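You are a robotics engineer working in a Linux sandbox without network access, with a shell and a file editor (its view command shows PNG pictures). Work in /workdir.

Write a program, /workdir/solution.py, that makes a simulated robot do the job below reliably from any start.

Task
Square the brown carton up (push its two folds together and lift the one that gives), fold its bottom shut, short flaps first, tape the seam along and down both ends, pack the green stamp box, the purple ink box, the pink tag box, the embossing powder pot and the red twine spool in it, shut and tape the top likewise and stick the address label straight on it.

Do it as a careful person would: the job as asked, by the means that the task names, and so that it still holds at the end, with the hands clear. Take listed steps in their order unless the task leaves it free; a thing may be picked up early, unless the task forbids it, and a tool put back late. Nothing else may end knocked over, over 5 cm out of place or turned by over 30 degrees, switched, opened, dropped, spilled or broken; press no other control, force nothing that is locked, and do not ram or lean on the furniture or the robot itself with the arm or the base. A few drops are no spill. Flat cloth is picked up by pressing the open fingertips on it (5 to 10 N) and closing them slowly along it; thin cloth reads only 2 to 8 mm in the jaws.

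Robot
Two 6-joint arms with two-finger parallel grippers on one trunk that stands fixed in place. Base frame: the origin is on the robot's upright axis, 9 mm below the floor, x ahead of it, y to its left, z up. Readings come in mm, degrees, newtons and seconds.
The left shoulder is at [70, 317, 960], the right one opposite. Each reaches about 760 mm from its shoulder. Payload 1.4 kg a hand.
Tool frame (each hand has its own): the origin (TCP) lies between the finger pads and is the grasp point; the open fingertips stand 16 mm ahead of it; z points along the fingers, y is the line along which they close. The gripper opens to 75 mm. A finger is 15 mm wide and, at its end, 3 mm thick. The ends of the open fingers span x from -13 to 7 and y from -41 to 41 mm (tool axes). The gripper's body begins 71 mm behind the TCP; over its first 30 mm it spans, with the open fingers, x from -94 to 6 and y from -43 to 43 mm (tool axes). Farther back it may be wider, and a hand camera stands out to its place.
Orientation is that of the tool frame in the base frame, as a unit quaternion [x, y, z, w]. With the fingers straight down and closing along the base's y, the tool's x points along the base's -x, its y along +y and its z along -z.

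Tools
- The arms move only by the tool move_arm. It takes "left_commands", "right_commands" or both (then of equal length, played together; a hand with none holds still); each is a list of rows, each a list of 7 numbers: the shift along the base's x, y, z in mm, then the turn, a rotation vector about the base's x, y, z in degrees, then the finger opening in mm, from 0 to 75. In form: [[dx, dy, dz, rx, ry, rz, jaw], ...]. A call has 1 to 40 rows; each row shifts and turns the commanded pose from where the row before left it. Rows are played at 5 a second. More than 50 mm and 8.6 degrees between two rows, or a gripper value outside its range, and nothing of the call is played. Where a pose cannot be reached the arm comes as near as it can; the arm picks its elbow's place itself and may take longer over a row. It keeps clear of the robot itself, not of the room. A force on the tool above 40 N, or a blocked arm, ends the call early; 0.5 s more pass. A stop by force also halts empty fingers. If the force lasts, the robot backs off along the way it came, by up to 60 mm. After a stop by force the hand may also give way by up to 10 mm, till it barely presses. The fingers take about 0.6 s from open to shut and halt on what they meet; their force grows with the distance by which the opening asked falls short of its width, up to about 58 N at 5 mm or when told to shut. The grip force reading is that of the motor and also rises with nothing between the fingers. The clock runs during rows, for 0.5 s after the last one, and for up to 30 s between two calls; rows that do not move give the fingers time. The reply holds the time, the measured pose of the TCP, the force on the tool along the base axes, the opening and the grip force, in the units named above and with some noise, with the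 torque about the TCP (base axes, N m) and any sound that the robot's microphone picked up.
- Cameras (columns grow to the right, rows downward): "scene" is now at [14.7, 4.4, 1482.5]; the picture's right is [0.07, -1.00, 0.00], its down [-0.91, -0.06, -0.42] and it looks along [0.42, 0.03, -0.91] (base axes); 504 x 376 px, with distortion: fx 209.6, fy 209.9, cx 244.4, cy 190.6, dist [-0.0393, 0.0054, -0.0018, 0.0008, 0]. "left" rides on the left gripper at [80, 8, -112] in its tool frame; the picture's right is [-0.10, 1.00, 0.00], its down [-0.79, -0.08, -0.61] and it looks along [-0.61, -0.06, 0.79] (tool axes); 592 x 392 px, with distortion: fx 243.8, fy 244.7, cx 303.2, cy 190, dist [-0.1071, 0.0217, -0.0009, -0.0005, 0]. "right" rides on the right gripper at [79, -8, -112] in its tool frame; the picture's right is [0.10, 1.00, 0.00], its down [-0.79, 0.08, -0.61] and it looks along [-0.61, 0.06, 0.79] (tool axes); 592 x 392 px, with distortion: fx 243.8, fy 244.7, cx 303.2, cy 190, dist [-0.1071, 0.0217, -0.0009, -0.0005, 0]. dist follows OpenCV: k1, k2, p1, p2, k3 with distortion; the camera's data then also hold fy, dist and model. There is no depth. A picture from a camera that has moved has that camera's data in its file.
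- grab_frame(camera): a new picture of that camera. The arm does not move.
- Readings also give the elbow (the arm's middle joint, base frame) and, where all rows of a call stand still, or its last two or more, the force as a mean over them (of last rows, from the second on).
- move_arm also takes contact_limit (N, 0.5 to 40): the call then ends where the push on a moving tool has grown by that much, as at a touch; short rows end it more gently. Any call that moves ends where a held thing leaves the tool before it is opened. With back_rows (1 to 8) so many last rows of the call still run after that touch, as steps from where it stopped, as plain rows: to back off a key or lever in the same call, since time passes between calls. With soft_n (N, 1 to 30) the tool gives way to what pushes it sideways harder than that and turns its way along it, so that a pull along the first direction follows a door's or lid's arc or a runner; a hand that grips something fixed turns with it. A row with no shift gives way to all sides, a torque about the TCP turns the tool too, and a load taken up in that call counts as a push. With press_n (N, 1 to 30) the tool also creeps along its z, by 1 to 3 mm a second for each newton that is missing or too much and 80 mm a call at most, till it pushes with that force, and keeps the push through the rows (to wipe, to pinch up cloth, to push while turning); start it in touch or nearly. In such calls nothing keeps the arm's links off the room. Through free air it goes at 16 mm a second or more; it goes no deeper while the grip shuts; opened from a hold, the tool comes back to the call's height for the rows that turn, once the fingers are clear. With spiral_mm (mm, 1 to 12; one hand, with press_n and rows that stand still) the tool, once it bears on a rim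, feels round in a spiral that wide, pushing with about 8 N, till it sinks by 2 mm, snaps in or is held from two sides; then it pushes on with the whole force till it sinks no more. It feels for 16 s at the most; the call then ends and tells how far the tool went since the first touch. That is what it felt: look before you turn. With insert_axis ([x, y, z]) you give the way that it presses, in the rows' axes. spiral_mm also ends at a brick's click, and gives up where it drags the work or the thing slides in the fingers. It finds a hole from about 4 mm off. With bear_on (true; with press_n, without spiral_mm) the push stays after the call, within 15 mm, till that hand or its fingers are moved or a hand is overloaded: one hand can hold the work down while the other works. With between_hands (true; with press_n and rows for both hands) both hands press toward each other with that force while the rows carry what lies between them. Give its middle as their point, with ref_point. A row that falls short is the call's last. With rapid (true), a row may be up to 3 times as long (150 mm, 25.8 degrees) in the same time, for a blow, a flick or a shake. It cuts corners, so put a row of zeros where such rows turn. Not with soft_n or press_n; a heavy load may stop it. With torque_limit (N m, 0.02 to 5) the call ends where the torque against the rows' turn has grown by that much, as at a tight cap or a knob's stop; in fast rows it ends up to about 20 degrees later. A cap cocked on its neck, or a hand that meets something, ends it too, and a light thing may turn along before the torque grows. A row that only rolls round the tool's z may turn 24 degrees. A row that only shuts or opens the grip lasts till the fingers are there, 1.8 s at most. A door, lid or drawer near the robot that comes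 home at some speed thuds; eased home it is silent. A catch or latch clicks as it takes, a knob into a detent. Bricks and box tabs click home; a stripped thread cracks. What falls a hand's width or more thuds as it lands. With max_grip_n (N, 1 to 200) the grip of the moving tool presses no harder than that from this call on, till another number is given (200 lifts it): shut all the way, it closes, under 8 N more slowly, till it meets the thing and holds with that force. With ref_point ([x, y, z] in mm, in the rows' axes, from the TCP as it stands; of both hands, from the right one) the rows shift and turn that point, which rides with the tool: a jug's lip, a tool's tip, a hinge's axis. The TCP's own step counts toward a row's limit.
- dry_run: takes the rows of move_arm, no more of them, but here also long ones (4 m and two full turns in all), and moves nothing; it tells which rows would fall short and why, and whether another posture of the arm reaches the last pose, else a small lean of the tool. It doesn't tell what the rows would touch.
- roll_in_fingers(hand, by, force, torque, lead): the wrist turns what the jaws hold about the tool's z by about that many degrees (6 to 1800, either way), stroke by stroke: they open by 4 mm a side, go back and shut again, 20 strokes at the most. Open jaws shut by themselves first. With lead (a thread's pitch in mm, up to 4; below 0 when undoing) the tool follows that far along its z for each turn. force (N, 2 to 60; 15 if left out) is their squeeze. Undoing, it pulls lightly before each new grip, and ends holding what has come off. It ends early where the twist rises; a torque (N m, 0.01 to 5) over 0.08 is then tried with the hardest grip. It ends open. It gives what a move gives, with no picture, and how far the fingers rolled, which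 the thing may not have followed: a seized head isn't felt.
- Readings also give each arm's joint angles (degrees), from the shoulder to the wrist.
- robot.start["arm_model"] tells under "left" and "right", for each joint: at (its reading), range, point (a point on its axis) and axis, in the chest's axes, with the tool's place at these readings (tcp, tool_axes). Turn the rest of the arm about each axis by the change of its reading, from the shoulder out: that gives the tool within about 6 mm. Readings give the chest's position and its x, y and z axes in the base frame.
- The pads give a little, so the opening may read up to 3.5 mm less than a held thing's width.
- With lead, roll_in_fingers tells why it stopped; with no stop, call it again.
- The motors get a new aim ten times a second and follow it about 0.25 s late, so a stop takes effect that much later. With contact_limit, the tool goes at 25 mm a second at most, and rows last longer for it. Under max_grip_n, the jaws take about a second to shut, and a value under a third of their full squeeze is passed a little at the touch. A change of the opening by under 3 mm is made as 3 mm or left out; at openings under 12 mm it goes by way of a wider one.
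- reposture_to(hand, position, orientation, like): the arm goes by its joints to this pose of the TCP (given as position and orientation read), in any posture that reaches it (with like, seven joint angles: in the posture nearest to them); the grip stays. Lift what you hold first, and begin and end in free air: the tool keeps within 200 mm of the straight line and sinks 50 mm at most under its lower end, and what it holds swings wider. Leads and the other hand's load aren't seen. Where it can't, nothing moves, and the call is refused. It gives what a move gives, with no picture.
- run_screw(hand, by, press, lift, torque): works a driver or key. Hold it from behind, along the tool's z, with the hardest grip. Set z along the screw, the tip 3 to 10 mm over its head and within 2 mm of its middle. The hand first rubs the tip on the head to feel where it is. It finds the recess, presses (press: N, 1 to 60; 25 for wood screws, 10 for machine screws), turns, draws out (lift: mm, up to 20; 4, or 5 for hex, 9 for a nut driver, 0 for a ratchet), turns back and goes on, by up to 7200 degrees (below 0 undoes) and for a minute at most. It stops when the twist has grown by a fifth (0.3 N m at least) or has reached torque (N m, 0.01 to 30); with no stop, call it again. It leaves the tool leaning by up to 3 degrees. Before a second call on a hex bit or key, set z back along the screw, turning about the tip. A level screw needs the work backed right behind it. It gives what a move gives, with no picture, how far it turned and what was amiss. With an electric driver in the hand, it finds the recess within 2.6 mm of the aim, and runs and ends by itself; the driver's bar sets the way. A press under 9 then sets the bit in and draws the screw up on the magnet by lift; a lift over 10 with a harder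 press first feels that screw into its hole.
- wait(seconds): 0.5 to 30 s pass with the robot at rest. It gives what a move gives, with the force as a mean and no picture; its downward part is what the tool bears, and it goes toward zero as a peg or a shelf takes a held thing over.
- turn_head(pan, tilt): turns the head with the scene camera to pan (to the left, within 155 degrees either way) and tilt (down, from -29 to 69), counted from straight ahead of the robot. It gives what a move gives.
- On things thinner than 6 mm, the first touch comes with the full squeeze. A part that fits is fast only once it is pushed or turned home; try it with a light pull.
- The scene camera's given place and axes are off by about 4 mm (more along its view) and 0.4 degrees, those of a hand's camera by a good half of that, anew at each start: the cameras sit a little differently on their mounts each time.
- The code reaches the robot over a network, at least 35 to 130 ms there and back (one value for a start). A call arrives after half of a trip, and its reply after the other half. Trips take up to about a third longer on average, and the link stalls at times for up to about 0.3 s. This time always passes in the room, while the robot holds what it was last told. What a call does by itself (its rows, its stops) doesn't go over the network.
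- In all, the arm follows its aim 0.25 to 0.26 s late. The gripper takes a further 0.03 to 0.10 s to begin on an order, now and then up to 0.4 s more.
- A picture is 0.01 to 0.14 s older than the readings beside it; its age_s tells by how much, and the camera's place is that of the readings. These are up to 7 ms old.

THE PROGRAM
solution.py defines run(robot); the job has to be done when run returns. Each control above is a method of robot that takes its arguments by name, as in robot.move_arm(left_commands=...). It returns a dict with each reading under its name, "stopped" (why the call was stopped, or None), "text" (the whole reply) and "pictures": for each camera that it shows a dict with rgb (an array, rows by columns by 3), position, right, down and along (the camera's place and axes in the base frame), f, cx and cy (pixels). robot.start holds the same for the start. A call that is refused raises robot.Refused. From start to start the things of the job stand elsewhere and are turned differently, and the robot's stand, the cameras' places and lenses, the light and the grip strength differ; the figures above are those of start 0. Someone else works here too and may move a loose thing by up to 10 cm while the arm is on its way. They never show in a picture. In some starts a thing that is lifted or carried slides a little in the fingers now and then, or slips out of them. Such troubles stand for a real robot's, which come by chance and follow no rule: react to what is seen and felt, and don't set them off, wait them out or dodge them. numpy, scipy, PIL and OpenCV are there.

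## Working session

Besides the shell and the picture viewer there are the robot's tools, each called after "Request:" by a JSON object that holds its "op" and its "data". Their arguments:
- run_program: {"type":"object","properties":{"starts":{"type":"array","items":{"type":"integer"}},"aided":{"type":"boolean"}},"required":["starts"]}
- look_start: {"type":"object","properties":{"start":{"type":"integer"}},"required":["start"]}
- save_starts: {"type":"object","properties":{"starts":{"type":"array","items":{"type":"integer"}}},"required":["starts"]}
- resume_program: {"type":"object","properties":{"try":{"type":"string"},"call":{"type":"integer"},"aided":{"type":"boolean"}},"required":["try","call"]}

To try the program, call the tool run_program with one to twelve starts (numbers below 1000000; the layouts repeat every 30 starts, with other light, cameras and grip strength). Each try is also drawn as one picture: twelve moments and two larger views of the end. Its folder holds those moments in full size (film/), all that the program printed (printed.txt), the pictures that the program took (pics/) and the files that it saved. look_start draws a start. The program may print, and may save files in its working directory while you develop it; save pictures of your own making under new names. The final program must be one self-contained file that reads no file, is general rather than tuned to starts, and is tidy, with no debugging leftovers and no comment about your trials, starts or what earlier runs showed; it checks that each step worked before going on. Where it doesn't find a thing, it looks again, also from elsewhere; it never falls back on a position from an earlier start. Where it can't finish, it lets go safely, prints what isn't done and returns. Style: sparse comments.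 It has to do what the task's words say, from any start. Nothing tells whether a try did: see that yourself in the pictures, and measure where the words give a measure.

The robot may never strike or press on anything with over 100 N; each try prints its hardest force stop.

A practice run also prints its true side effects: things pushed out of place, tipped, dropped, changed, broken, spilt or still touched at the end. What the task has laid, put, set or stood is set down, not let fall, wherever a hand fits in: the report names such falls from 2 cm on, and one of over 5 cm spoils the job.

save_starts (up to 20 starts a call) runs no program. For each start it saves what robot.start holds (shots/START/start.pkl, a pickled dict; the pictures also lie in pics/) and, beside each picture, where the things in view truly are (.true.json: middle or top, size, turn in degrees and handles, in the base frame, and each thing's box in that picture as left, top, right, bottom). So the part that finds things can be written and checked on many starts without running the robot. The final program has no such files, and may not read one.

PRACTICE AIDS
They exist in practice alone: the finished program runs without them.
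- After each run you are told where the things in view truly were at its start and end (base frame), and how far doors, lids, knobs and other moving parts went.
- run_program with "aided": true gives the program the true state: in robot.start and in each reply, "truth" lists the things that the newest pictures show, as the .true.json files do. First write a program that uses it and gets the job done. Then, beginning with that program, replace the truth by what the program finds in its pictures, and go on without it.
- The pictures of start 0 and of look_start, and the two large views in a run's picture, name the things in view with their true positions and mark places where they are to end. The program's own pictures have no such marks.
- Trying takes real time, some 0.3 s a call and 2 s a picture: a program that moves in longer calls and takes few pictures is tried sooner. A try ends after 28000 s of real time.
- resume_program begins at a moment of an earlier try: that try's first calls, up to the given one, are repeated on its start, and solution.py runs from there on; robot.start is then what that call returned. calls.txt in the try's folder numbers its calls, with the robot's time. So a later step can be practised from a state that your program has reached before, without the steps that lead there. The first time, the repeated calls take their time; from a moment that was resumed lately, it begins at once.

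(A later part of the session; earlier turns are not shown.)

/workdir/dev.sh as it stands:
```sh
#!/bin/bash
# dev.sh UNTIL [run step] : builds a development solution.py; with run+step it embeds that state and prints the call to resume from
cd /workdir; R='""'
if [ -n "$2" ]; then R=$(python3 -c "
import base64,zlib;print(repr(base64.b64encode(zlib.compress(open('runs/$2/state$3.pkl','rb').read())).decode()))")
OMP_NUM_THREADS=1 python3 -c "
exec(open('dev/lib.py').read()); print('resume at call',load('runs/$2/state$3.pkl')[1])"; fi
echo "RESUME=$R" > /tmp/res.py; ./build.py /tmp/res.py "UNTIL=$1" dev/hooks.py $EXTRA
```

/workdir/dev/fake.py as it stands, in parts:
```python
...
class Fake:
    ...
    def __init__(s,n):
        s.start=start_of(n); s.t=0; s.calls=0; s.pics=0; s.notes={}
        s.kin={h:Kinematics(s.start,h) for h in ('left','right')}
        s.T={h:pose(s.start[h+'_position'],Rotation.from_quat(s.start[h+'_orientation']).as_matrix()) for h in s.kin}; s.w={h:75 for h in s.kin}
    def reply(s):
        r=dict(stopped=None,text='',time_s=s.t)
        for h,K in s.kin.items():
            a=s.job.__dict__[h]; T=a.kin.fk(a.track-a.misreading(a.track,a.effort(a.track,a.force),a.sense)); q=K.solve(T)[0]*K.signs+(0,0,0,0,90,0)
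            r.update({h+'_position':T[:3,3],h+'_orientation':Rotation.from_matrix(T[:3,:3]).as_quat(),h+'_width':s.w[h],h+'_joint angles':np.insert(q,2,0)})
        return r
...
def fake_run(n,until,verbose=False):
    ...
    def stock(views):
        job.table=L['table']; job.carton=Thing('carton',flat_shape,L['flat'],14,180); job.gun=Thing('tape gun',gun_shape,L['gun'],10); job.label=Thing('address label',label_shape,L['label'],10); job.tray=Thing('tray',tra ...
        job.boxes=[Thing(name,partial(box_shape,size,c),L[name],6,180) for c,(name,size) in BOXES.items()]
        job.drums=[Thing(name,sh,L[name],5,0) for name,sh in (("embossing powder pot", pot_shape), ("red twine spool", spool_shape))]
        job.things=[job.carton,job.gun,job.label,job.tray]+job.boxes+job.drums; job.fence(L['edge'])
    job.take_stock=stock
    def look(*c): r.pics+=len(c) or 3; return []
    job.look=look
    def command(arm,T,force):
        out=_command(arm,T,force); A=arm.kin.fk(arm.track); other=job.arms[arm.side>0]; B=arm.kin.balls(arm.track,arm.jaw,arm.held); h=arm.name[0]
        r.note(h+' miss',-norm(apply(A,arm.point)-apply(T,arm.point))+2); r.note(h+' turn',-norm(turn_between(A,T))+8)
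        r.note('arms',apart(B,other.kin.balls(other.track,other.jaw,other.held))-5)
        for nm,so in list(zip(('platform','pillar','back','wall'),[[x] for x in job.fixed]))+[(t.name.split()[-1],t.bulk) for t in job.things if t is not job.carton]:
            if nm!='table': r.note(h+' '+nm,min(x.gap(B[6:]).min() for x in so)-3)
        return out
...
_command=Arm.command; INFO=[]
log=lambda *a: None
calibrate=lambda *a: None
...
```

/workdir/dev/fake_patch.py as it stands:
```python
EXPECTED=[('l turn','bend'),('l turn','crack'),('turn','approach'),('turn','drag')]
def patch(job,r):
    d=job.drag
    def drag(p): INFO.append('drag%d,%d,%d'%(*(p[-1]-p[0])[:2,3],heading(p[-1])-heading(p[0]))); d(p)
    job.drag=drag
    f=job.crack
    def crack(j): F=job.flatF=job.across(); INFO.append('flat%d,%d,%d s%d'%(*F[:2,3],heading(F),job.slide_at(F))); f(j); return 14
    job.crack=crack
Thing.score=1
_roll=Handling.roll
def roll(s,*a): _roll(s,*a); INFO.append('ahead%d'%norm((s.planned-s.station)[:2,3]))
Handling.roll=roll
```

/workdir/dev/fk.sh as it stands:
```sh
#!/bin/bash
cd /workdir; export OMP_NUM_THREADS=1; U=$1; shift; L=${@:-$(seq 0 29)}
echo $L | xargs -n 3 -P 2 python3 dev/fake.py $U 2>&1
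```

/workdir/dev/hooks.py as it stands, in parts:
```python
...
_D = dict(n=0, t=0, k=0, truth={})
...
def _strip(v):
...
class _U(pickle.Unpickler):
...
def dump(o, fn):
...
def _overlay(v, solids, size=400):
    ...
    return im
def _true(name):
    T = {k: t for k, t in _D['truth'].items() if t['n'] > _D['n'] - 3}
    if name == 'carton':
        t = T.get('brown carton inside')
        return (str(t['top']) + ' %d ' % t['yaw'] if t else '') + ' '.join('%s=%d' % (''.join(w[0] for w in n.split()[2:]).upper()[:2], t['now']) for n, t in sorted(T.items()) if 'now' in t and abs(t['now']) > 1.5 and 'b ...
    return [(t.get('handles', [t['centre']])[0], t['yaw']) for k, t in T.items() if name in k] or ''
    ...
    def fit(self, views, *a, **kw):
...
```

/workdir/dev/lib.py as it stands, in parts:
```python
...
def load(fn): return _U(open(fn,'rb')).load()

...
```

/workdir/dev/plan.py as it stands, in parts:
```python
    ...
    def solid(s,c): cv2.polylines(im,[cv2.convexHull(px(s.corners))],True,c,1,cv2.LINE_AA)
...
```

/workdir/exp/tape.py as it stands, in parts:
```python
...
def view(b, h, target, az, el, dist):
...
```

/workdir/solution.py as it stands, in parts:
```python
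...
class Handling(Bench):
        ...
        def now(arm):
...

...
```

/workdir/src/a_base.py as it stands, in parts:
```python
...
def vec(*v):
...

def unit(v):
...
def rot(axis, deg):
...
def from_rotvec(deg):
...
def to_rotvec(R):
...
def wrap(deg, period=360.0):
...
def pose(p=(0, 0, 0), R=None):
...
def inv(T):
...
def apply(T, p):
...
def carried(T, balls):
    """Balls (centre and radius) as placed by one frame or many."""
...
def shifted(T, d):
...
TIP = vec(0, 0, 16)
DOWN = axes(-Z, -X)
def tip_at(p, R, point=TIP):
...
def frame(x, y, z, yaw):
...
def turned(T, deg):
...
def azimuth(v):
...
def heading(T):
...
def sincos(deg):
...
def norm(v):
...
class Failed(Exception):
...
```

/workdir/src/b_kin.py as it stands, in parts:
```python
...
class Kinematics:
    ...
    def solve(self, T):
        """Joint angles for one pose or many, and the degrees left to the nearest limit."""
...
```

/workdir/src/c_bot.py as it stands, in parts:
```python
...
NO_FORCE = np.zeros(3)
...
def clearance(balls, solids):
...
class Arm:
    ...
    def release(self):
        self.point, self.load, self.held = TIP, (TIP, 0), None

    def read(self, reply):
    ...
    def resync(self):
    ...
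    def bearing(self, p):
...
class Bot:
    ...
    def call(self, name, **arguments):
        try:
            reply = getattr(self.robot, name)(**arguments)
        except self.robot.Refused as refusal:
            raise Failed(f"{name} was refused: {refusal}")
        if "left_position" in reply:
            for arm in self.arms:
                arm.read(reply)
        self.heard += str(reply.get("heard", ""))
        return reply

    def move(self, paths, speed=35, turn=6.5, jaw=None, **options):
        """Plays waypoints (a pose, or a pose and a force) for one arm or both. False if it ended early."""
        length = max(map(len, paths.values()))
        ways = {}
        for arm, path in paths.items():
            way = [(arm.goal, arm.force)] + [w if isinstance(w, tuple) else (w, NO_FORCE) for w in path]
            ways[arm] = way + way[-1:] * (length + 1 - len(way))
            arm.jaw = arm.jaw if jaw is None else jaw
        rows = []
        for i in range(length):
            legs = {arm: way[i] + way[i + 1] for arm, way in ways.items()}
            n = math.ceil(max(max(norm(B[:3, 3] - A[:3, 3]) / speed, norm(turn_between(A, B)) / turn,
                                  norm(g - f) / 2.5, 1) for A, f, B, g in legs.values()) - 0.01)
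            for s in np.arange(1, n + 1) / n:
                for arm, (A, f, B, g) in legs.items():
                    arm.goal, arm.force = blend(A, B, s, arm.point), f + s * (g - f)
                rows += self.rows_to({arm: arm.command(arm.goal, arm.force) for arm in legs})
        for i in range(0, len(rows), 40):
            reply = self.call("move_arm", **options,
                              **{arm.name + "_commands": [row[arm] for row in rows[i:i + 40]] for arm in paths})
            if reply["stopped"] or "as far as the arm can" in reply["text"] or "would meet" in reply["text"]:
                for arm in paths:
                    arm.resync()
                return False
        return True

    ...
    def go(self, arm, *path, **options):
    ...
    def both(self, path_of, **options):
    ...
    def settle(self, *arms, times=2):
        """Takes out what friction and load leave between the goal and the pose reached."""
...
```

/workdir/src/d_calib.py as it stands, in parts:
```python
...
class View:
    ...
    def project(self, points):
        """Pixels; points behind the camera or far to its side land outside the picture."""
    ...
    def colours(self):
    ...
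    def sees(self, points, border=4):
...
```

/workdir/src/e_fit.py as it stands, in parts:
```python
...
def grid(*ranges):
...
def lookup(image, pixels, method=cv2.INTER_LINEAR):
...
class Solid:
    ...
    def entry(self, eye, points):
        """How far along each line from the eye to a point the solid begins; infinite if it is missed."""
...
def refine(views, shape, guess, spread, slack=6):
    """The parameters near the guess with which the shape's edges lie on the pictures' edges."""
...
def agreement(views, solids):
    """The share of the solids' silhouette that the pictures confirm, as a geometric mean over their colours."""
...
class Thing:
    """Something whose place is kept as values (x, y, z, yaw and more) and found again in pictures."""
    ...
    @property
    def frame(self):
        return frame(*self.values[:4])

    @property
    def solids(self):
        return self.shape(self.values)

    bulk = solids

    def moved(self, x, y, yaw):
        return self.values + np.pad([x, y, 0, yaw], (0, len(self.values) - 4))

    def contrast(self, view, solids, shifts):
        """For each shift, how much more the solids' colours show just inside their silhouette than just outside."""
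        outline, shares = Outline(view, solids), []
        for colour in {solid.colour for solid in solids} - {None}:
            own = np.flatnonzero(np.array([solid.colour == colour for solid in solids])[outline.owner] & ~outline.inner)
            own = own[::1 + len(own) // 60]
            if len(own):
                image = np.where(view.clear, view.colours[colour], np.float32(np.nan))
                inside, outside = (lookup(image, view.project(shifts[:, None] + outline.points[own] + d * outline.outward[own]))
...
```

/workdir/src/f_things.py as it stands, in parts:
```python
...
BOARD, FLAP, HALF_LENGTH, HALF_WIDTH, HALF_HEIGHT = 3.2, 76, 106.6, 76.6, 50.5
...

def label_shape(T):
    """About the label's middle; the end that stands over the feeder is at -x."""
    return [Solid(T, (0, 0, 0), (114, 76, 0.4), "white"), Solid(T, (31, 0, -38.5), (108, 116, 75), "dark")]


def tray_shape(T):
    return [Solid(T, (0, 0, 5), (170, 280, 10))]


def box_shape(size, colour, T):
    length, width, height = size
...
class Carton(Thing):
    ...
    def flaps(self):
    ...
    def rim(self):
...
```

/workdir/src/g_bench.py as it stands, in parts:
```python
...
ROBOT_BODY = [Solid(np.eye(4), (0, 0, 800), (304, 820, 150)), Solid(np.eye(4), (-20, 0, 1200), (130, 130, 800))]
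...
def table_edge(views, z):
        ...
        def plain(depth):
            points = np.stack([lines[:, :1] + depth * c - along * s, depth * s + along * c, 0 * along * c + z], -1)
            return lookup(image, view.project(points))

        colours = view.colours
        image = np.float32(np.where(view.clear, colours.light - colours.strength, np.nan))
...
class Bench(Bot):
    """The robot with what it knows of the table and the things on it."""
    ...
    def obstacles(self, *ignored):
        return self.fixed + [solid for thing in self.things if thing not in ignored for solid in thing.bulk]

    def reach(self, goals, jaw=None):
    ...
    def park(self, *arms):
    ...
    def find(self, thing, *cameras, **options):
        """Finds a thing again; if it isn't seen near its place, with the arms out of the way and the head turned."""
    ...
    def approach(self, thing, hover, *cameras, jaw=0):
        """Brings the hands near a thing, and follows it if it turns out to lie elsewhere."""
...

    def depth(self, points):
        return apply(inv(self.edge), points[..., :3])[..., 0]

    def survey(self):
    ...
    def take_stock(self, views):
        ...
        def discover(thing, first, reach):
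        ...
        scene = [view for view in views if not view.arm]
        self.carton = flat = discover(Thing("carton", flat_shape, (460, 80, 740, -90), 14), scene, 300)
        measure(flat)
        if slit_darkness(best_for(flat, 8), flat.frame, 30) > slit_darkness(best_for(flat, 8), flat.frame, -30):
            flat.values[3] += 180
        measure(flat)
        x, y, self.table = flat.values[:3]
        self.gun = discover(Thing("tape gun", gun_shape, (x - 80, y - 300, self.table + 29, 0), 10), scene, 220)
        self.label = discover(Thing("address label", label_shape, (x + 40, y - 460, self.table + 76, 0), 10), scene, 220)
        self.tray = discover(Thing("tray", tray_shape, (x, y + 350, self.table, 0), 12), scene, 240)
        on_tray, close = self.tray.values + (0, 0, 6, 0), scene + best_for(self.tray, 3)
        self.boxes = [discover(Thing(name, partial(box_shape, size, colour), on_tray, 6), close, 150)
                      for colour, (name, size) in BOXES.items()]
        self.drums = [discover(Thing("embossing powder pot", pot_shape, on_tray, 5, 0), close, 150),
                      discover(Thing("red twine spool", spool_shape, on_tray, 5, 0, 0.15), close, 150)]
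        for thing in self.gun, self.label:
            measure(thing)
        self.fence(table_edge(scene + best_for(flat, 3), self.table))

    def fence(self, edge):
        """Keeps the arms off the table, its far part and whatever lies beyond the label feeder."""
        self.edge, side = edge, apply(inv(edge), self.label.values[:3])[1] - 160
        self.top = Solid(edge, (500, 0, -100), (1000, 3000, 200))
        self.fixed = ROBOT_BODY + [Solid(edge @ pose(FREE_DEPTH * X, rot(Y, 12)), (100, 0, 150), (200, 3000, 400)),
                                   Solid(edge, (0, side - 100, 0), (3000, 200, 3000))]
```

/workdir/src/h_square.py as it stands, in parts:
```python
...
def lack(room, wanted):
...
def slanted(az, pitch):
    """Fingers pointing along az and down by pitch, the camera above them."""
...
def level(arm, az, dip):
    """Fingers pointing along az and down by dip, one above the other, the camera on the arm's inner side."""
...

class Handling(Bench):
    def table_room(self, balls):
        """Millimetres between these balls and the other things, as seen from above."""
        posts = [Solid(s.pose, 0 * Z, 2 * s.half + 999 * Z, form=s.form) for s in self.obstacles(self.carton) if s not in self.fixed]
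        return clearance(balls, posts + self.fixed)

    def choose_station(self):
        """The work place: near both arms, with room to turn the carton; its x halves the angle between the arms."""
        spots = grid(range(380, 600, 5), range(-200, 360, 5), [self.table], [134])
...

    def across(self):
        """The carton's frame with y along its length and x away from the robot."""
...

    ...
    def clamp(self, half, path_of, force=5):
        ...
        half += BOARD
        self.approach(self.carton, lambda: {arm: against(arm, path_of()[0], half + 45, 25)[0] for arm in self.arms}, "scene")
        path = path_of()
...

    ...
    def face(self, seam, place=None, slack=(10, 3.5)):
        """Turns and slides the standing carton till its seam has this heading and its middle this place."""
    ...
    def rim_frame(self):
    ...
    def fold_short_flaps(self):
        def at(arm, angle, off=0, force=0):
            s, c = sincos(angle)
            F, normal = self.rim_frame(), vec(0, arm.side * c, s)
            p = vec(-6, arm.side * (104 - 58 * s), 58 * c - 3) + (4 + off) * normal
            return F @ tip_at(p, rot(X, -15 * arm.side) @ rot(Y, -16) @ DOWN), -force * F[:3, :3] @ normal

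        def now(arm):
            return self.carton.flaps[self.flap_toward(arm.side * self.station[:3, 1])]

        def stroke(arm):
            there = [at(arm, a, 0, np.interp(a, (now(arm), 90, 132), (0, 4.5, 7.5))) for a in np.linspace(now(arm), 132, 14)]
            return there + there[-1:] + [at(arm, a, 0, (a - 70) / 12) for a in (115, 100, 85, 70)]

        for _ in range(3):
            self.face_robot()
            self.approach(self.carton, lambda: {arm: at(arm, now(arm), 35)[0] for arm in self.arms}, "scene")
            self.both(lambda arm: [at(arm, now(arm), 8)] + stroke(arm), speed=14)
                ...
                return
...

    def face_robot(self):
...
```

```bash
cd /workdir && export OMP_NUM_THREADS=1; cat > dev/ed.py <<'E'
class Ed:
    def __init__(s,p):
        import glob; s.p=glob.glob('/workdir/src/'+p+'*')[0] if '/' not in p else '/workdir/'+p; s.s=open(s.p).read()
    def rep(s,a,b):
        assert a in s.s,a
        s.s=s.s.replace(a,b); open(s.p,'w').write(s.s); return s
    def span(s,a,b,new):
        i=s.s.index(a); j=s.s.index(b,i+1) if b else len(s.s)
        s.s=s.s[:i]+new+s.s[j:]; open(s.p,'w').write(s.s); return s
E
cat > src/i_tape.py <<'E'
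# ---------------------------------------------------------------- taping

ROLLER, ROLLER_RADIUS = vec(234.5, -32.5, 0), 12
GUN_GRASP = pose((30, 0, -4), rot(Y, -35) @ DOWN)
END = HALF_LENGTH + BOARD / 2
TAIL = 62


def gun_at(along, up, pitch):
    return tip_at((along, 0, up), rot(Y, pitch) @ rot(X, 90), ROLLER)


def holder_at(arm, across, up):
    return tip_at((-65, across, up), level(arm, -90, 28))


def brace_at(arm, out):
    return tip_at((END + 1 + out, 0, -25), level(arm, -125, 14))


def taped(view, points):
    share = np.mean(lookup(view.colours["amber"], view.project(points))[view.sees(points)] > 0.5)
    log("  taped", share, view.sees(points).mean(), 100 * lookup(view.colours["amber"], view.project(points))[1::3])
    return not share < 0.7


class Taping(Handling):
    def along(self):
        """The frame on the carton's top whose x runs along the seam, away from the right arm."""
        F = self.carton.frame
        F[2, 3] = self.carton.rim
        return F if abs(wrap(heading(F) - self.right.bearing(F[:3, 3]))) < 90 else turned(F, 180)

    def take_gun(self):
        right, gun = self.right, self.gun
        for _ in range(3):
            self.approach(gun, lambda: {right: shifted(gun.frame @ GUN_GRASP, 95 * Z)}, "scene", right, jaw=70)
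            T = gun.frame @ GUN_GRASP
            self.go(right, shifted(T, 45 * Z), speed=20)
            self.settle(right, times=1)
            if self.go(right, T, speed=10) and 16 < self.grip(right, 0, max_grip_n=200) < 25:
                right.hold(gun, GUN_GRASP, ROLLER, (vec(105, 10, 0), 4))
                self.go(right, T, shifted(T, 110 * Z), speed=16)
                return
            self.grip(right, 70)
            self.go(right, shifted(T, 95 * Z), speed=16)
        raise Failed("the tape gun cannot be gripped")

    def put_gun(self):
        right = self.right
        self.reach({right: shifted(self.gun_home @ right.grasp, 90 * Z)})
        self.gauge(right)
        T = self.gun_home @ right.grasp
        self.go(right, shifted(T, 18 * Z), speed=18)
        self.go(right, shifted(T, -3 * Z), speed=5)
        self.gun.values = vec(*self.gun_home[:3, 3], heading(self.gun_home))
        right.release()
        self.go(right, T)
        self.grip(right, 60)
        self.go(right, shifted(T, 110 * Z), speed=22)

    def roller(self, F, along, up, pitch, force=NO_FORCE):
        return F @ gun_at(along, up, pitch) @ self.right.grasp, F[:3, :3] @ force

    def tape_top(self, start):
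        """Rolls tape from this point of the seam to its near end; the left hand keeps loose flaps down meanwhile."""
        def hover():
            F = self.along()
            return {right: self.roller(F, start, 120 if loose else 70, 42)[0],
                    left: F @ (holder_at(left, -42, 90) if loose else shifted(brace_at(left, 40), 30 * Z))}

        (left, right), loose = self.arms, self.carton.flaps[1::2].min() < 75
        self.approach(self.carton, hover, "scene", left)
        self.gauge(right)
        F = self.along()
        if loose:
            self.go(left, F @ holder_at(left, -42, 60), (F @ holder_at(left, -42, 25), -3 * Z),
                    (F @ holder_at(left, -30, 3), -8 * Z), speed=9)
            log("  holder", apply(inv(F), left.tip))
        self.go(right, self.roller(F, start, 36, 42), speed=18)
        self.settle(right, times=1)
        self.go(right, self.roller(F, start, ROLLER_RADIUS, 42, -4 * Z),
                *[self.roller(F, u, ROLLER_RADIUS, 42, -11 * Z) for u in (start, start - 30)], speed=5)
        log("  tack", apply(inv(F), right.tip), self.heard)
        if loose:
            self.go(left, F @ holder_at(left, -30, 8), F @ holder_at(left, -30, 30), F @ holder_at(left, 130, 40), speed=25)
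        self.go(right, *[self.roller(F, u, ROLLER_RADIUS, 38, -8 * Z) for u in (start - 45, 8 - END)], speed=8)
        log("  end", apply(inv(F), right.tip))
        self.go(right, *[self.roller(F, 8 - END, up, 38) for up in (ROLLER_RADIUS, 24)], self.roller(F, -END - 28, 18, 35), speed=10)
        self.carton.flaps[:] = 89

    def tape_end(self):
        """Rolls the tape down the near wall, which the left hand backs, and tilts the blade onto it."""
        def press(stages):
            self.move({right: [self.roller(F, wall, up, pitch, push * X) for up, pitch, push in stages],
                       left: [(F @ brace_at(left, 0), -push * (F[:3, 0] + 0.35 * Z)) for _, _, push in stages]}, 4, 3)
            log("  wall", stages[-1], apply(inv(F), right.tip), apply(inv(F), left.tip), self.heard)

        (left, right), F, wall = self.arms, self.along(), -END - ROLLER_RADIUS
        self.reach({left: F @ brace_at(left, 30), right: self.roller(F, wall - 16, 10, 33)[0]})
        self.move({left: [F @ brace_at(left, 4)], right: [self.roller(F, wall - 9, -25, 30)]}, 10)
        self.settle(right, times=1)
        self.heard = ""
        press([(-25, 30, 0), (-25, 30, 2), (-25, 30, 7), (-8, 30, 7), (-TAIL, 30, 7)])
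        press([(-TAIL, 32, 5), (-TAIL, 56, 5), (-TAIL, 56, 0)])
        self.move({left: [F @ brace_at(left, 30), F @ shifted(brace_at(left, 40), vec(0, 90, 70))],
                   right: [self.roller(F, wall - 25, 5 - TAIL, 50), self.roller(F, wall - 15, 50, 45)]}, 18)

    def tape(self):
        """Two strips overlap on the seam; each ends down one wall, so the carton is turned round between them."""
        (left, right), carton = self.arms, self.carton
        poses = [(right, gun_at(*at) @ GUN_GRASP) for at in ((92, 120, 42), (92, 12, 42), (-136, -TAIL, 30), (-125, -TAIL, 56))]
        poses += [(left, T) for T in (holder_at(left, -42, 3), brace_at(left, 30))]
        place = self.best_place(poses, right.bearing(self.station[:3, 3]) - 9)
        for first in True, False:
            yaw = carton.values[3]
            self.face(yaw + wrap(heading(place) - yaw, 180) - 180 * (not first), place[:3, 3], (14, 5))
            self.gun_home = None
            self.insist(self.tape_strip, first)
            self.insist(self.return_gun)

    def tape_strip(self, first):
        right = self.right
        if not right.thing:
            self.take_gun()
            self.gun_home = self.gun.frame if self.gun_home is None else self.gun_home
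        self.tape_top(END - 16 if first else -50)
        self.tape_end()
        self.reach({right: shifted(self.gun_home @ right.grasp, 90 * Z)})
        self.find(self.carton, "scene", self.left, loose=(1, 3))
        F, (view,) = self.along(), self.look("scene")
        top, wall = grid(range(-95, 80 if first else 96, 10), (-12, 0, 12), [2]), grid([-END], range(-45, -10, 5), (-12, 0, 12))
        if not (taped(view, apply(F, top)) & taped(view, apply(F, wall[:, (0, 2, 1)])) and self.carton.flaps[1::2].min() > 75):
            log("the tape does not stick")

    def return_gun(self):
        if not self.right.thing:
            self.take_gun()
        self.put_gun()

    def turn_over(self):
        carton = self.carton
        self.face_robot()
        self.roll((-55, 112), HALF_WIDTH + BOARD / 2, HALF_HEIGHT + FLAP)
        carton.lying, carton.bottom_shut, carton.flaps[:] = True, True, 0
        self.find(carton, "scene")
        self.roll((-36, 72), HALF_HEIGHT + 4, HALF_WIDTH + BOARD / 2)
        carton.lying = False
        self.find(carton)


E
cat > src/j_pack.py <<'E'
# ---------------------------------------------------------------- packing

FLOOR = 7


def grasps_of(thing):
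    """Poses of the tool in the thing's frame, each with the width gripped and a price for being awkward."""
    length, width, height = np.ptp(thing.corners, axis=0)
    ways = [(0, width, 0)] + [(90, length, 40)] * bool(width + 5 < length < 68)
    return [(tip_at(max(height - 20, 5) * Z, rot(Z, turn) @ rot(Y, tilt) @ DOWN), span, price + ((tilt - 8) / 8) ** 2)
            for turn, span, price in ways for tilt in range(-45, 26, 5)]


def splayer(arm, angle, up=0):
    s, c = sincos(angle)
    return tip_at((0, arm.side * (100 + 55 * s), 55 * c + up), slanted(0, 85 - 5 * arm.side))


def slots(across, places, leans):
    """Where a thing may be let go in the carton, tilted with the hand so that the wrist clears the far flap."""
    return [pose((across, side * along, FLOOR), rot(Y, -lean) @ rot(Z, turn))
            for along in places for side in (1, -1) for lean in leans for turn in (90, -90)]


class Packing(Taping):
    def splay(self):
        """Bends the short flaps outward, to make room for the hand."""
        def stroke(arm):
            F = self.rim_frame()
            pushes = [(F @ splayer(arm, a), np.clip(1 + a / 20, 0, 5) * F[:3, :3] @ rot(X, -arm.side * a) @ Y * arm.side)
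                      for a in range(-15, 91, 7)]
            return pushes + [F @ splayer(arm, a) for a in range(80, 0, -14)] + [F @ splayer(arm, 10, 70)]

        for _ in range(3):
            self.approach(self.carton, lambda: {arm: self.rim_frame() @ splayer(arm, -15, 55) for arm in self.arms}, "scene")
            self.both(stroke, speed=15)
            self.carton.flaps[::2] = -45
            self.park(self.right)
            self.find(self.carton, "scene", self.right, loose=(0, 2))
            if self.carton.flaps[::2].max() < -32:
                return
        raise Failed("the short flaps do not stay open")

    def plan_transfer(self, thing, targets):
        """The cheapest way to take the thing to one of these poses: price, pick, grasp, width and target."""
        def price(poses, jaw, solids):
            q, margin = left.kin.solve(poses)
            return lack(left.room(q, solids, jaw=jaw), 7) + 3 * lack(margin, 7)

        left = self.left
        solids = self.obstacles(thing, self.tray, self.carton) + self.carton.solids[:4] + self.carton.solids[5::2]
        alike = np.array([turned(thing.frame, yaw) for yaw in range(0, 360, thing.period or 15)])
        targets = np.array([shifted(T, (T[2, 3] - apply(T, thing.corners)[:, 2].min()) * Z) for T in targets])
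        crowding = lack(clearance(carried(targets, np.pad(thing.corners, ((0, 0), (0, 1)))), solids), 7)
        plans = []
        for grasp, width, awkward in grasps_of(thing):
            picks = price(alike @ grasp, min(width + 22, 75), solids)
            places = price(targets @ grasp, width, solids) + crowding
            plans.append((awkward + picks.min() + places.min(), alike[picks.argmin()], grasp, width, targets[places.argmin()]))
        return min(plans, key=lambda plan: plan[0])

    def pick(self, thing, targets):
        left = self.left

        def hover():
            self.plan = _, pick, grasp, width, _ = self.plan_transfer(thing, targets())
            left.jaw, self.turn = min(width + 22, 75), heading(pick) - heading(thing.frame)
            return {left: shifted(pick @ grasp, 85 * Z)}

        self.approach(thing, hover, "scene", left, jaw=None)
        price, _, grasp, width, target = self.plan
        log("  plan", thing.name, price, to_rotvec(grasp[:3, :3] @ DOWN.T), apply(inv(self.across()), target[:3, 3]))
        T = turned(thing.frame, self.turn) @ grasp
        self.go(left, shifted(T, 38 * Z), speed=18)
        self.settle(left)
        if not (self.go(left, T, speed=8) and -5 < self.grip(left, 0, max_grip_n=10) - width < 3):
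            self.grip(left, min(width + 22, 75))
            self.go(left, shifted(T, 85 * Z), speed=12)
            raise Failed(f"the {thing.name} cannot be gripped")
        log("  gripped", left.width, apply(inv(T), left.pose[:3, 3]))
        left.hold(thing, grasp)
        self.go(left, shifted(T, 90 * Z), speed=16)
        return target

    def set_down(self, target):
        left, thing, width = self.left, self.left.thing, self.left.width
        T = target @ left.grasp
        above = shifted(T, 50 * Z + 35 * target[:3, 2] * (1, 1, 0))
        start = left.goal
        self.go(left, above, speed=16)
        self.settle(left, times=1)
        self.go(left, shifted(T, 8 * Z), (T, -1.2 * Z), speed=7)
        log("  set", left.pose[:3, 3] - T[:3, 3], left.width)
        if left.pose[2, 3] > T[2, 3] + 12:
            self.go(left, above, start, speed=12)
            raise Failed(f"the {thing.name} cannot be set down")
        left.release()
        self.grip(left, min(width + 12, 75))
        self.go(left, T, above, start, speed=14)
        thing.values = vec(*target[:2, 3], apply(target, thing.corners)[:, 2].min(), heading(target))

    def fetch(self, thing):
        """Sets a thing that lies far off on a free spot of the table, to take a better hold of it."""
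        left = self.left
        spots = np.array([frame(*left.kin.base[:2], self.table, az) @ pose(r * X) for r in range(280, 460, 30) for az in range(-30, 70, 6)])
        room = np.minimum(self.table_room(carried(spots, np.zeros((1, 4)))), self.depth(spots[:, :3, 3]))
        room = np.minimum(room, norm(spots[:, :2, 3] - self.carton.values[:2]) - 190)
        targets = [turned(spot, yaw) for spot in spots[room >= min(45, room.max())] for yaw in (-90, -45, 0, 45, 90, 180)]
        target = self.pick(thing, lambda: targets)
        self.reach({left: shifted(target @ left.grasp, 90 * Z)})
        self.set_down(target)

    def stow(self, thing, choices):
        def targets():
            return [self.across() @ slot for slot in choices]

        def hover():
            T = self.slot @ left.grasp
            return {left: self.across() @ shifted(T, vec(-0.4 * T[0, 3], 0, 205))}

        left = self.left
        if not left.thing:
            if self.plan_transfer(thing, targets())[0] > 150 and thing not in self.fetched:
                self.fetched.append(thing)
                self.fetch(thing)
            self.slot = inv(self.across()) @ self.pick(thing, targets)
        self.approach(self.carton, hover, "scene", self.right)
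        self.set_down(self.across() @ self.slot)
        thing.fit(self.look(left), 20, 20)

    def pack(self):
        def crowding(F):
            tips = carried(F, grid((-76, 0, 76), [160], [50], [0]))
            return lack(np.min([norm(tips[..., :2] - thing.values[:2]).min(-1) for thing in self.boxes + self.drums], 0), 125) / 8

        (left, right), (green, purple, pink) = self.arms, self.boxes
        poses = [(arm, splayer(arm, angle, up)) for arm in self.arms for angle, up in ((-15, 55), (90, 0))]
        place = self.best_place(poses, left.bearing(self.station[:3, 3]), crowding)
        yaw = self.carton.values[3]
        self.face(yaw + wrap(heading(place) + 90 - yaw, 180), place[:3, 3], (14, 6))
        self.splay()
        far, middle, ends = slots(49, (40, 48, 56), (20, 24)), slots(-3, (0, 8), (7, 10, 13)), slots(-3, (64, 72), (7, 10, 13))
        self.fetched = []
        for thing, choices in zip((purple, pink, *self.drums, green), (far, far, ends, ends, middle)):
            self.insist(self.stow, thing, choices)


E
cat > src/k_label.py <<'E'
# ---------------------------------------------------------------- the label

LABEL_END, PINCH = -57, 17
LAYING = (-20, 66), (-24, 58), (-32, 44), (-39, 28), (-43, 14), (-44, 8)


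class Labelling(Packing):
    def take_label(self):
        def at(along, up, dip=44):
            return label.frame @ tip_at((LABEL_END + along, 0, up), level(right, 0, dip))

        right, label = self.right, self.label
        self.approach(label, lambda: {right: at(-15, 80, 48)}, "scene", right, jaw=30)
        self.go(right, at(-15, 0, 48), speed=15)
        self.settle(right)
        self.go(right, at(PINCH, 0), speed=6)
        log("  pinch", self.grip(right, 0, max_grip_n=200))
        right.hold(label, tip_at((LABEL_END + PINCH, 0, 0), level(right, 0, -11)), vec(LABEL_END + PINCH, 0, 0))
        self.go(right, at(PINCH + 3, 20), at(PINCH + 14, 45), at(PINCH + 32, 80), at(PINCH + 32, 125), speed=7)

    def stick_label(self):
        def spot():
            return self.along() @ pose((0, -34, 2))

        def at(along, up):
            return F @ tip_at((along, 0, up), level(right, 0, 30))

        def dab(x, y, up, force=0):
            return spot() @ tip_at((x, y, up), slanted(-90, 60)), -force * Z

        (left, right), label = self.arms, self.label
        self.take_label()
        F = spot()
        self.approach(self.carton, lambda: {right: spot() @ inv(F) @ at(-20, 105), left: dab(30, 150, 50)[0]}, "scene", left)
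        self.gauge(right, droop=8)
        lies = at(*LAYING[-1]) @ inv(right.grasp)
        edge = azimuth(lies[:3, 1]) - 90
        F = F @ inv(frame(0, apply(inv(F), lies[:3, 3])[1], 0, edge - heading(F)))
        self.go(right, at(-20, 85), speed=10)
        self.settle(right)
        self.go(right, *[at(*stage) for stage in LAYING], speed=4)
        self.go(left, dab(25, 0, 30), speed=25)
        self.go(left, dab(25, 0, 2), dab(25, 0, 0, 5), speed=8)
        right.release()
        self.grip(right, 12)
        self.go(right, at(-85, 10), speed=5)
        self.go(right, at(-130, 60), speed=20)
        self.go(left, dab(25, 0, 1), dab(25, 0, 12), *[dab(x, y, *stage) for x, y in grid((40, 0, -40), (-22, 22))
                                                       for stage in ((12,), (1,), (0, 5), (0, 5), (1,), (12,))], speed=14)
        self.go(left, dab(30, 150, 90))
        label.values = vec(*spot()[:3, 3], heading(spot()))
        label.parts = label.sheet
        self.park()
        self.find(self.carton, "scene")
        self.find(label, "scene")


E
cat > src/z_job.py <<'E'
class Job(Labelling):
    def steps(self):
        return [("look at the bench", self.survey),
                ("square the carton up", self.square),
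                ("stand it bottom up", self.stand_up),
                ("fold its bottom shut", self.fold_flaps),
                ("tape its bottom", self.tape),
                ("turn it over", self.turn_over),
                ("pack the goods", self.pack),
                ("fold its top shut", self.fold_flaps),
                ("tape its top", self.tape),
                ("stick the label on", self.stick_label)]
E
python3 - <<'E'
exec(open('/workdir/dev/ed.py').read())
Ed('c_').rep('''        self.point, self.load, self.held = TIP, (TIP, 0), None
''','''        self.point, self.load, self.thing, self.held = TIP, (TIP, 0), None, None

    def hold(self, thing, grasp, point=None, load=(TIP, 0)):
        """The grasp, the working point and the weight's place are given in the thing's frame."""
        back, corners = inv(grasp), thing.corners[::1 + len(thing.corners) // 36]
        self.thing, self.grasp, self.hold_as = thing, grasp, partial(self.hold, thing, point=point, load=load)
        self.point, self.load = TIP if point is None else apply(back, point), (apply(back, load[0]), load[1])
        self.held = carried(back, np.pad(corners, ((0, 0), (0, 1)), constant_values=4))
''').rep('''                arm.read(reply)
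        self.heard += str(reply.get("heard", ""))
''','''                arm.read(reply)
        self.heard += str(reply.get("heard", ""))
        for arm in self.arms:
            if arm.thing and arm.width < min(np.ptp(arm.thing.corners, axis=0).min() - 2, 8):
                raise self.lose(arm)
''').rep('''    def move(self, paths''','''    def lose(self, arm):
        thing = arm.thing
        thing.values[:2] = (arm.pose @ inv(arm.grasp))[:2, 3]
        arm.release()
        for arm in self.arms:
            arm.resync()
        return Failed(f"the {thing.name} slipped out of the fingers")

    def move(self, paths''')
Ed('e_').rep('''    bulk = solids
''','''    bulk = solids

    @cached_property
    def corners(self):
        return np.vstack([solid.corners for solid in self.parts(np.eye(4))])
''')
Ed('f_').span("def label_shape","def tray_shape",'''def label_shape(T):
    return [Solid(T, (0, 0, 0), (114, 76, 0.4), "white")]


def feeder_shape(T):
    """About the label's middle; the end that stands out over the feeder is at -x."""
    return label_shape(T) + [Solid(T, (31, 0, -38.5), (108, 116, 75), "dark")]


''')
Ed('g_').rep('self.label = discover(Thing("address label", label_shape,','self.feeder = discover(Thing("label feeder", feeder_shape,').rep("self.gun, self.label:","self.gun, self.feeder:").rep("self.label.values","self.feeder.values").rep(
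'''        return self.fixed + [solid for thing in self.things if thing not in ignored for solid in thing.bulk]
''','''        ignored += self.left.thing, self.right.thing
        return self.fixed + [solid for thing in self.things if thing not in ignored for solid in thing.bulk]
''').rep('''    def depth(self''','''    def gauge(self, arm, droop=2):
        """Measures how the held thing lies in the fingers."""
        def lie(slip):
            return T @ pose(slip[:3], from_rotvec(slip[3:])) @ inv(arm.grasp)

        def shape(slip):
            return arm.thing.parts(lie(slip))

        views, T = self.look(), arm.pose
        slips = [refine(views, shape, vec(0, 0, 0, 0, turn, 0), vec(5, 1, 5, droop, 5, 2), 7) for turn in (0, -6, 6)]
        score, best = max((agreement(views, shape(slip)), i) for i, slip in enumerate(slips))
        log("  gauge", score, slips[best]); snap(views, shape(slips[best]))
        if score > 0.35:
            arm.hold_as(inv(lie(slips[best])) @ T)
        return score > 0.35

    def insist(self, action, *arguments):
        for last in False, False, False, True:
            try:
                return action(*arguments)
            except Failed as trouble:
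                log("  TROUBLE", trouble)
                if last:
                    raise

    def depth(self''')
Ed('k_').rep("return label.frame @","return feeder.frame @").rep("right, label = self.right, self.label\n        self.approach(label,","right, feeder = self.right, self.feeder\n        label = self.label = Thing(\"address label\", label_shape, feeder.values, 8)\n        self.approach(feeder,").rep("        label.parts = label.sheet\n","").rep('''        (left, right), label = self.arms, self.label
        self.take_label()
''','''        self.take_label()
        (left, right), label = self.arms, self.label
''')
Ed('h_').rep('''    def across(self):''','''    def best_place(self, poses, yaw, price=lambda F: 0):
        """The frame near the station in which the arms best reach these poses, given about the carton's rim."""
        steps = grid(range(-60, 100, 12), range(-96, 100, 12), [0], range(-20, 21, 4))
        F = frame(*(steps + (*self.station[:2, 3], self.carton.rim, yaw)).T)
        cost = price(F) + norm(steps / (20, 20, 1, 5)) ** 2 + lack(self.depth(F[:, :3, 3]), 115)
        cost += lack(self.table_room(carried(F, grid([0], [0], [-100], [134]))), 15)
        for arm, T in poses:
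            q, margin = arm.kin.solve(F @ T)
            cost += lack(margin, 12) + lack(arm.room(q, self.obstacles(self.carton), jaw=0), 20) / 4
        log("  place", cost.min(), steps[cost.argmin()])
        return F[cost.argmin()]

    def across(self):''').rep('''            F, normal = self.rim_frame(), vec(0, arm.side * c, s)
            p = vec(-6, arm.side * (104 - 58 * s), 58 * c - 3) + (4 + off) * normal
''','''            F, normal, r = self.rim_frame(), unit((0, arm.side * c, max(s, 0))), 58 if angle > 0 else FLAP
            p = vec(-6, arm.side * (104 - r * s), r * c + 55 - r) + (4 + off) * normal
''').rep("(now(arm), 90, 132), (0, 4.5, 7.5))) for a in np.linspace(now(arm), 132, 14)]","(now(arm), now(arm) + 45, 132), (0, 4, 7.5))) for a in np.linspace(now(arm), 132, 18)]").rep('''            self.face_robot()
            self.approach(self.carton, lambda: {arm: at(arm, now(arm), 35)''','''            self.approach(self.carton, lambda: {arm: at(arm, now(arm), 35)''')
Ed('j_').rep('''            self.insist(self.stow, thing, choices)
''','''            self.insist(self.stow, thing, choices)
        self.things = [thing for thing in self.things if thing not in self.boxes + self.drums]
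''')
Ed('dev/hooks.py').rep("def _true(name):","def snap(views, solids): cv2.imwrite('g%03d.jpg' % _D['n'], np.hstack([_overlay(v, solids) for v in views[:3]])); dump((solids, [_strip(v) for v in views]), 'g%03d.pkl' % _D['n'])\ndef _true(name):")
Ed('dev/fake.py').rep("job.label=Thing('address label',label_shape","job.feeder=Thing('label feeder',feeder_shape").rep("job.gun,job.label,","job.gun,job.feeder,").rep("log=lambda *a: None","log=snap=lambda *a: None").rep("if t is not job.carton]","if t not in (job.carton,job.left.thing,job.right.thing)]").rep("h+'_width':s.w[h]","h+'_width':max(s.w[h],s.hw.get(h,0))").rep("s.notes={}","s.notes={}; s.hw={}").rep("def look(*c): r.pics+=len(c) or 3; return []","def look(*c): r.pics+=len(c) or 3; return [None]*len(c)")
E
sed -i 's/job\.label/job.feeder/g; s/j\.label/j.feeder/g; s/b\.label/b.feeder/g' dev/t12.py
cat >> dev/fake_patch.py <<'E'
Bench.gauge=lambda s,*a,**k: bool(s.look() or 1)
taped=lambda *a: True
_grip=Bot.grip
def grip(s,arm,jaw,**k):
    s.robot.hw[arm.name]=0 if jaw else s.plan[3] if arm.side>0 else 21 if norm(arm.tip-s.gun.values[:3])<60 else 0
    return _grip(s,arm,jaw,**k)
Bot.grip=grip
def log(*a):
    if a[0]=='  place': INFO.append('place%d:%d,%d,%d'%(a[1],*a[2][[0,1,3]]))
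    if a[0]=='  plan': INFO.append('%s%d:%d,%d'%(a[1][:3],a[2],a[3][1],a[4][1]))
    if a[0]=='  TROUBLE': INFO.append(repr(a[1]))
E
time FROM=4 dev/fk.sh 9 20 9 3 16 | cut -c1-900
```

```text
16 t840 c353 p202 [440. -40.  -4.] drag-5,18,26 flat455,-124,12 s0 ahead0 place10:-36,24,4 ahead0 ahead0 place281:-60,-36,20 pur0:9,39 pin11:14,-40 emb0:9,64 red23:-29,-64 gre52:-15,419 gre1:0,0 place2:0,0,8 | 4 arms -11 tape_top86 | 4 r gun -20 take_gun41 | 6 l tray -2 pick76 | 6 l box -22 pick76 | 6 l pot -15 pick76 | 6 l spool -23 pick76 | 8 arms -11 tape_top86 | 8 r turn -1 tape_end106 | 8 r gun -20 take_gun41 | 9 r feeder -27 take_label20
20 t829 c340 p200 [445.  65.   6.] drag-42,-11,-34 flat400,128,-4 s130 ahead0 place10:-60,-12,4 ahead0 ahead0 place22:-60,-48,-4 pur0:9,39 pin0:4,-40 emb0:9,63 red0:9,-64 gre1:0,0 place9:-36,12,12 | 4 arms -11 tape_top86 | 4 r back -55 put_gun55 | 4 r gun -20 take_gun41 | 5 r back -38 clamp218 | 6 l tray 0 pick76 | 6 l box -22 pick76 | 6 l pot -15 pick76 | 6 l spool -23 pick76 | 6 r platform -12 clamp218 | 7 r platform -12 approach76 | 8 l turn 0 tape_top86 | 8 arms -11 tape_top86 | 8 l platform -18 approach76 | 8 l back -13 clamp218 | 8 r platform -2 clamp218 | 8 r back -55 put_gun55 | 8 r gun -20 take_gun41 | 9 r wall -14 take_label15 | 9 r feeder -27 take_label20
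9 t812 c340 p200 [455.   0.   0.] drag51,6,1 flat515,-42,0 s33 ahead0 place4:-36,-12,4 ahead0 ahead0 place51:-60,-36,20 pur0:9,40 pin11:9,-40 emb0:9,64 red23:-29,-64 gre1:0,0 place2:-12,0,8 | 4 arms -11 tape_top86 | 4 r gun -20 take_gun41 | 5 r gun -5 clamp214 | 6 l tray -2 pick76 | 6 l box -22 pick76 | 6 l pot -15 pick76 | 6 l spool -23 pick76 | 8 arms -11 tape_top86 | 8 r gun -20 take_gun41 | 9 r feeder -27 take_label20
3 t816 c340 p200 [455.  15.   1.] drag-49,65,13 flat425,36,3 s98 ahead0 place28:-24,-12,4 ahead0 ahead0 place185:-24,-12,16 pur83:-24,-56 pin62:-20,40 emb0:9,64 red0:9,-64 gre80:-35,0 place2:0,0,8 | 4 arms -11 tape_top86 | 4 r gun -20 take_gun41 | 6 l tray -2 pick76 | 6 l box -22 pick76 | 6 l pot -15 pick76 | 6 l spool -23 pick76 | 8 arms -11 tape_top86 | 8 r gun -20 put_gun58 | 9 r feeder -27 take_label20
real	3m50.730s
user	4m49.215s
sys	0m12.768s
```

```bash
cd /workdir && export OMP_NUM_THREADS=1; python3 - <<'E'
exec(open('/workdir/dev/ed.py').read())
Ed('i_').rep("(-65, across, up)","(-74, across, up)").rep("F @ holder_at(left, -30, 30), F @ holder_at(left, 130, 40)","F @ holder_at(left, 0, 20), F @ holder_at(left, 130, 40)").rep("(-36, 72)","(-36, 84)")
Ed('h_').rep("half + 45, 25","half + 32, 25").rep('''class Handling(Bench):''','''def folder(arm, angle, off=0, force=0):
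    """The fingertips on the outside of a short flap, about the carton's rim."""
    s, c = sincos(angle)
    normal, r = unit((0, arm.side * c, max(s, 0))), 58 if angle > 0 else FLAP
    p = vec(-6, arm.side * (104 - r * s), r * c + 55 - r) + (4 + off) * normal
    return tip_at(p, rot(X, -15 * arm.side) @ slanted(0, 74)), -force * normal


class Handling(Bench):''').span("        def at(arm, angle, off=0, force=0):","        def now(arm):",'''        def at(*stage):
            F, (T, force) = self.rim_frame(), folder(*stage)
            return F @ T, F[:3, :3] @ force

''').rep("+ lack(self.depth(F[:, :3, 3]), 115)","+ lack(self.depth(F[:, :3, 3]), 115) + lack(F[:, 0, 3], 425)")
Ed('j_').rep("tip_at((0, arm.side * (100 + 55 * s), 55 * c + up), slanted(0, 85 - 5 * arm.side))","tip_at((-20, arm.side * (100 + 55 * s), 55 * c + up), slanted(0, 80 - 5 * arm.side))").rep('''((-15, 55), (90, 0))]
''','''((-15, 55), (90, 0))]
        poses += [(left, slot @ rot(Y, 10) @ DOWN) for slot in slots(0, [64], [10])[::3]]
''').rep("slot @ rot(Y, 10) @ DOWN","slot @ tip_at(20 * Z, rot(Y, 10) @ DOWN)")
E
cat > /tmp/a.py <<'E'
exec(open('/workdir/dev/lib.py').read())
ims=[]
for n in (20,19):
    job,_,_=load(f'runs/051_start{n}/state1.pkl'); V=load(f'runs/051_start{n}/survey.pkl'); v=V[-3]
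    im=np.ascontiguousarray(v.rgb[...,::-1])
    for E,c in ((job.edge,(0,0,255)),(pickle.load(open(f'dev/cache/L{n}.pkl','rb'))['edge'],(255,0,0))):
      print(E[:3,3],heading(E))
      for d in (0,435):
        for u in v.project(apply(E,grid([d],range(-600,700,30),[0]))): cv2.circle(im,tuple(np.int32(u)),1,c,-1)
    ims.append(im)
cv2.imwrite('v/m.png',np.hstack(ims))
E
python3 /tmp/a.py
```

```text
[178.    0.  740.7] 0.5
[178.    0.  740.7] 0.5
[198.    0.  728.1] -0.5
[198.    0.  728.1] -0.5
```

View /workdir/v/m.png

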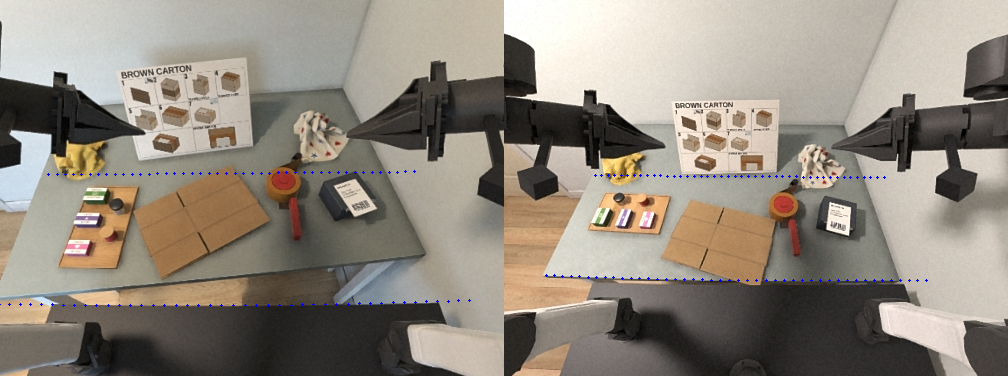

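```bash
cd /workdir && export OMP_NUM_THREADS=1; python3 - <<'E'
exec(open('/workdir/dev/ed.py').read())
Ed('g_').rep('''            return lookup(image, view.project(points))

        colours''','''            return np.where(ROBOT_BODY[0].entry(view.eye, points - 6 * X) < 1, np.nan, lookup(image, view.project(points)))

        colours''')
E
python3 dev/t12.py 20 | cut -c1-40 & python3 dev/t12.py 19 | cut -c1-40; wait; python3 /tmp/a.py; time FROM=4 dev/fk.sh 9 20 | cut -c1-900; ./dev.sh 9
```

```text
20 | 12s | car 0.68 -10,2,-2,0 | tap 0.5
19 | 12s | car 0.69 -4,-0,-2,-0 | tap 0.
[178.    0.  740.7] 0.5
[262.    0.  740.7] 6.000000000000001
[198.    0.  728.1] -0.5
[198.    0.  728.1] -0.5
20 t828 c340 p200 [445.  65.   6.] drag-42,-11,-34 flat400,128,-4 s130 ahead0 place36:-24,-24,0 ahead0 ahead0 place54:-24,-24,0 pur0:9,39 pin0:4,-40 emb0:9,63 red0:9,-64 gre1:0,0 place2:-12,0,8 | 4 arms -6 tape_top86 | 4 r gun -20 take_gun41 | 6 l tray 0 pick76 | 6 l box -22 pick76 | 6 l pot -15 pick76 | 6 l spool -23 pick76 | 8 arms -6 tape_top86 | 8 r gun -20 take_gun41 | 9 r wall 0 take_label15 | 9 r feeder -27 take_label20
real	1m19.934s
user	1m16.233s
sys	0m3.268s
```

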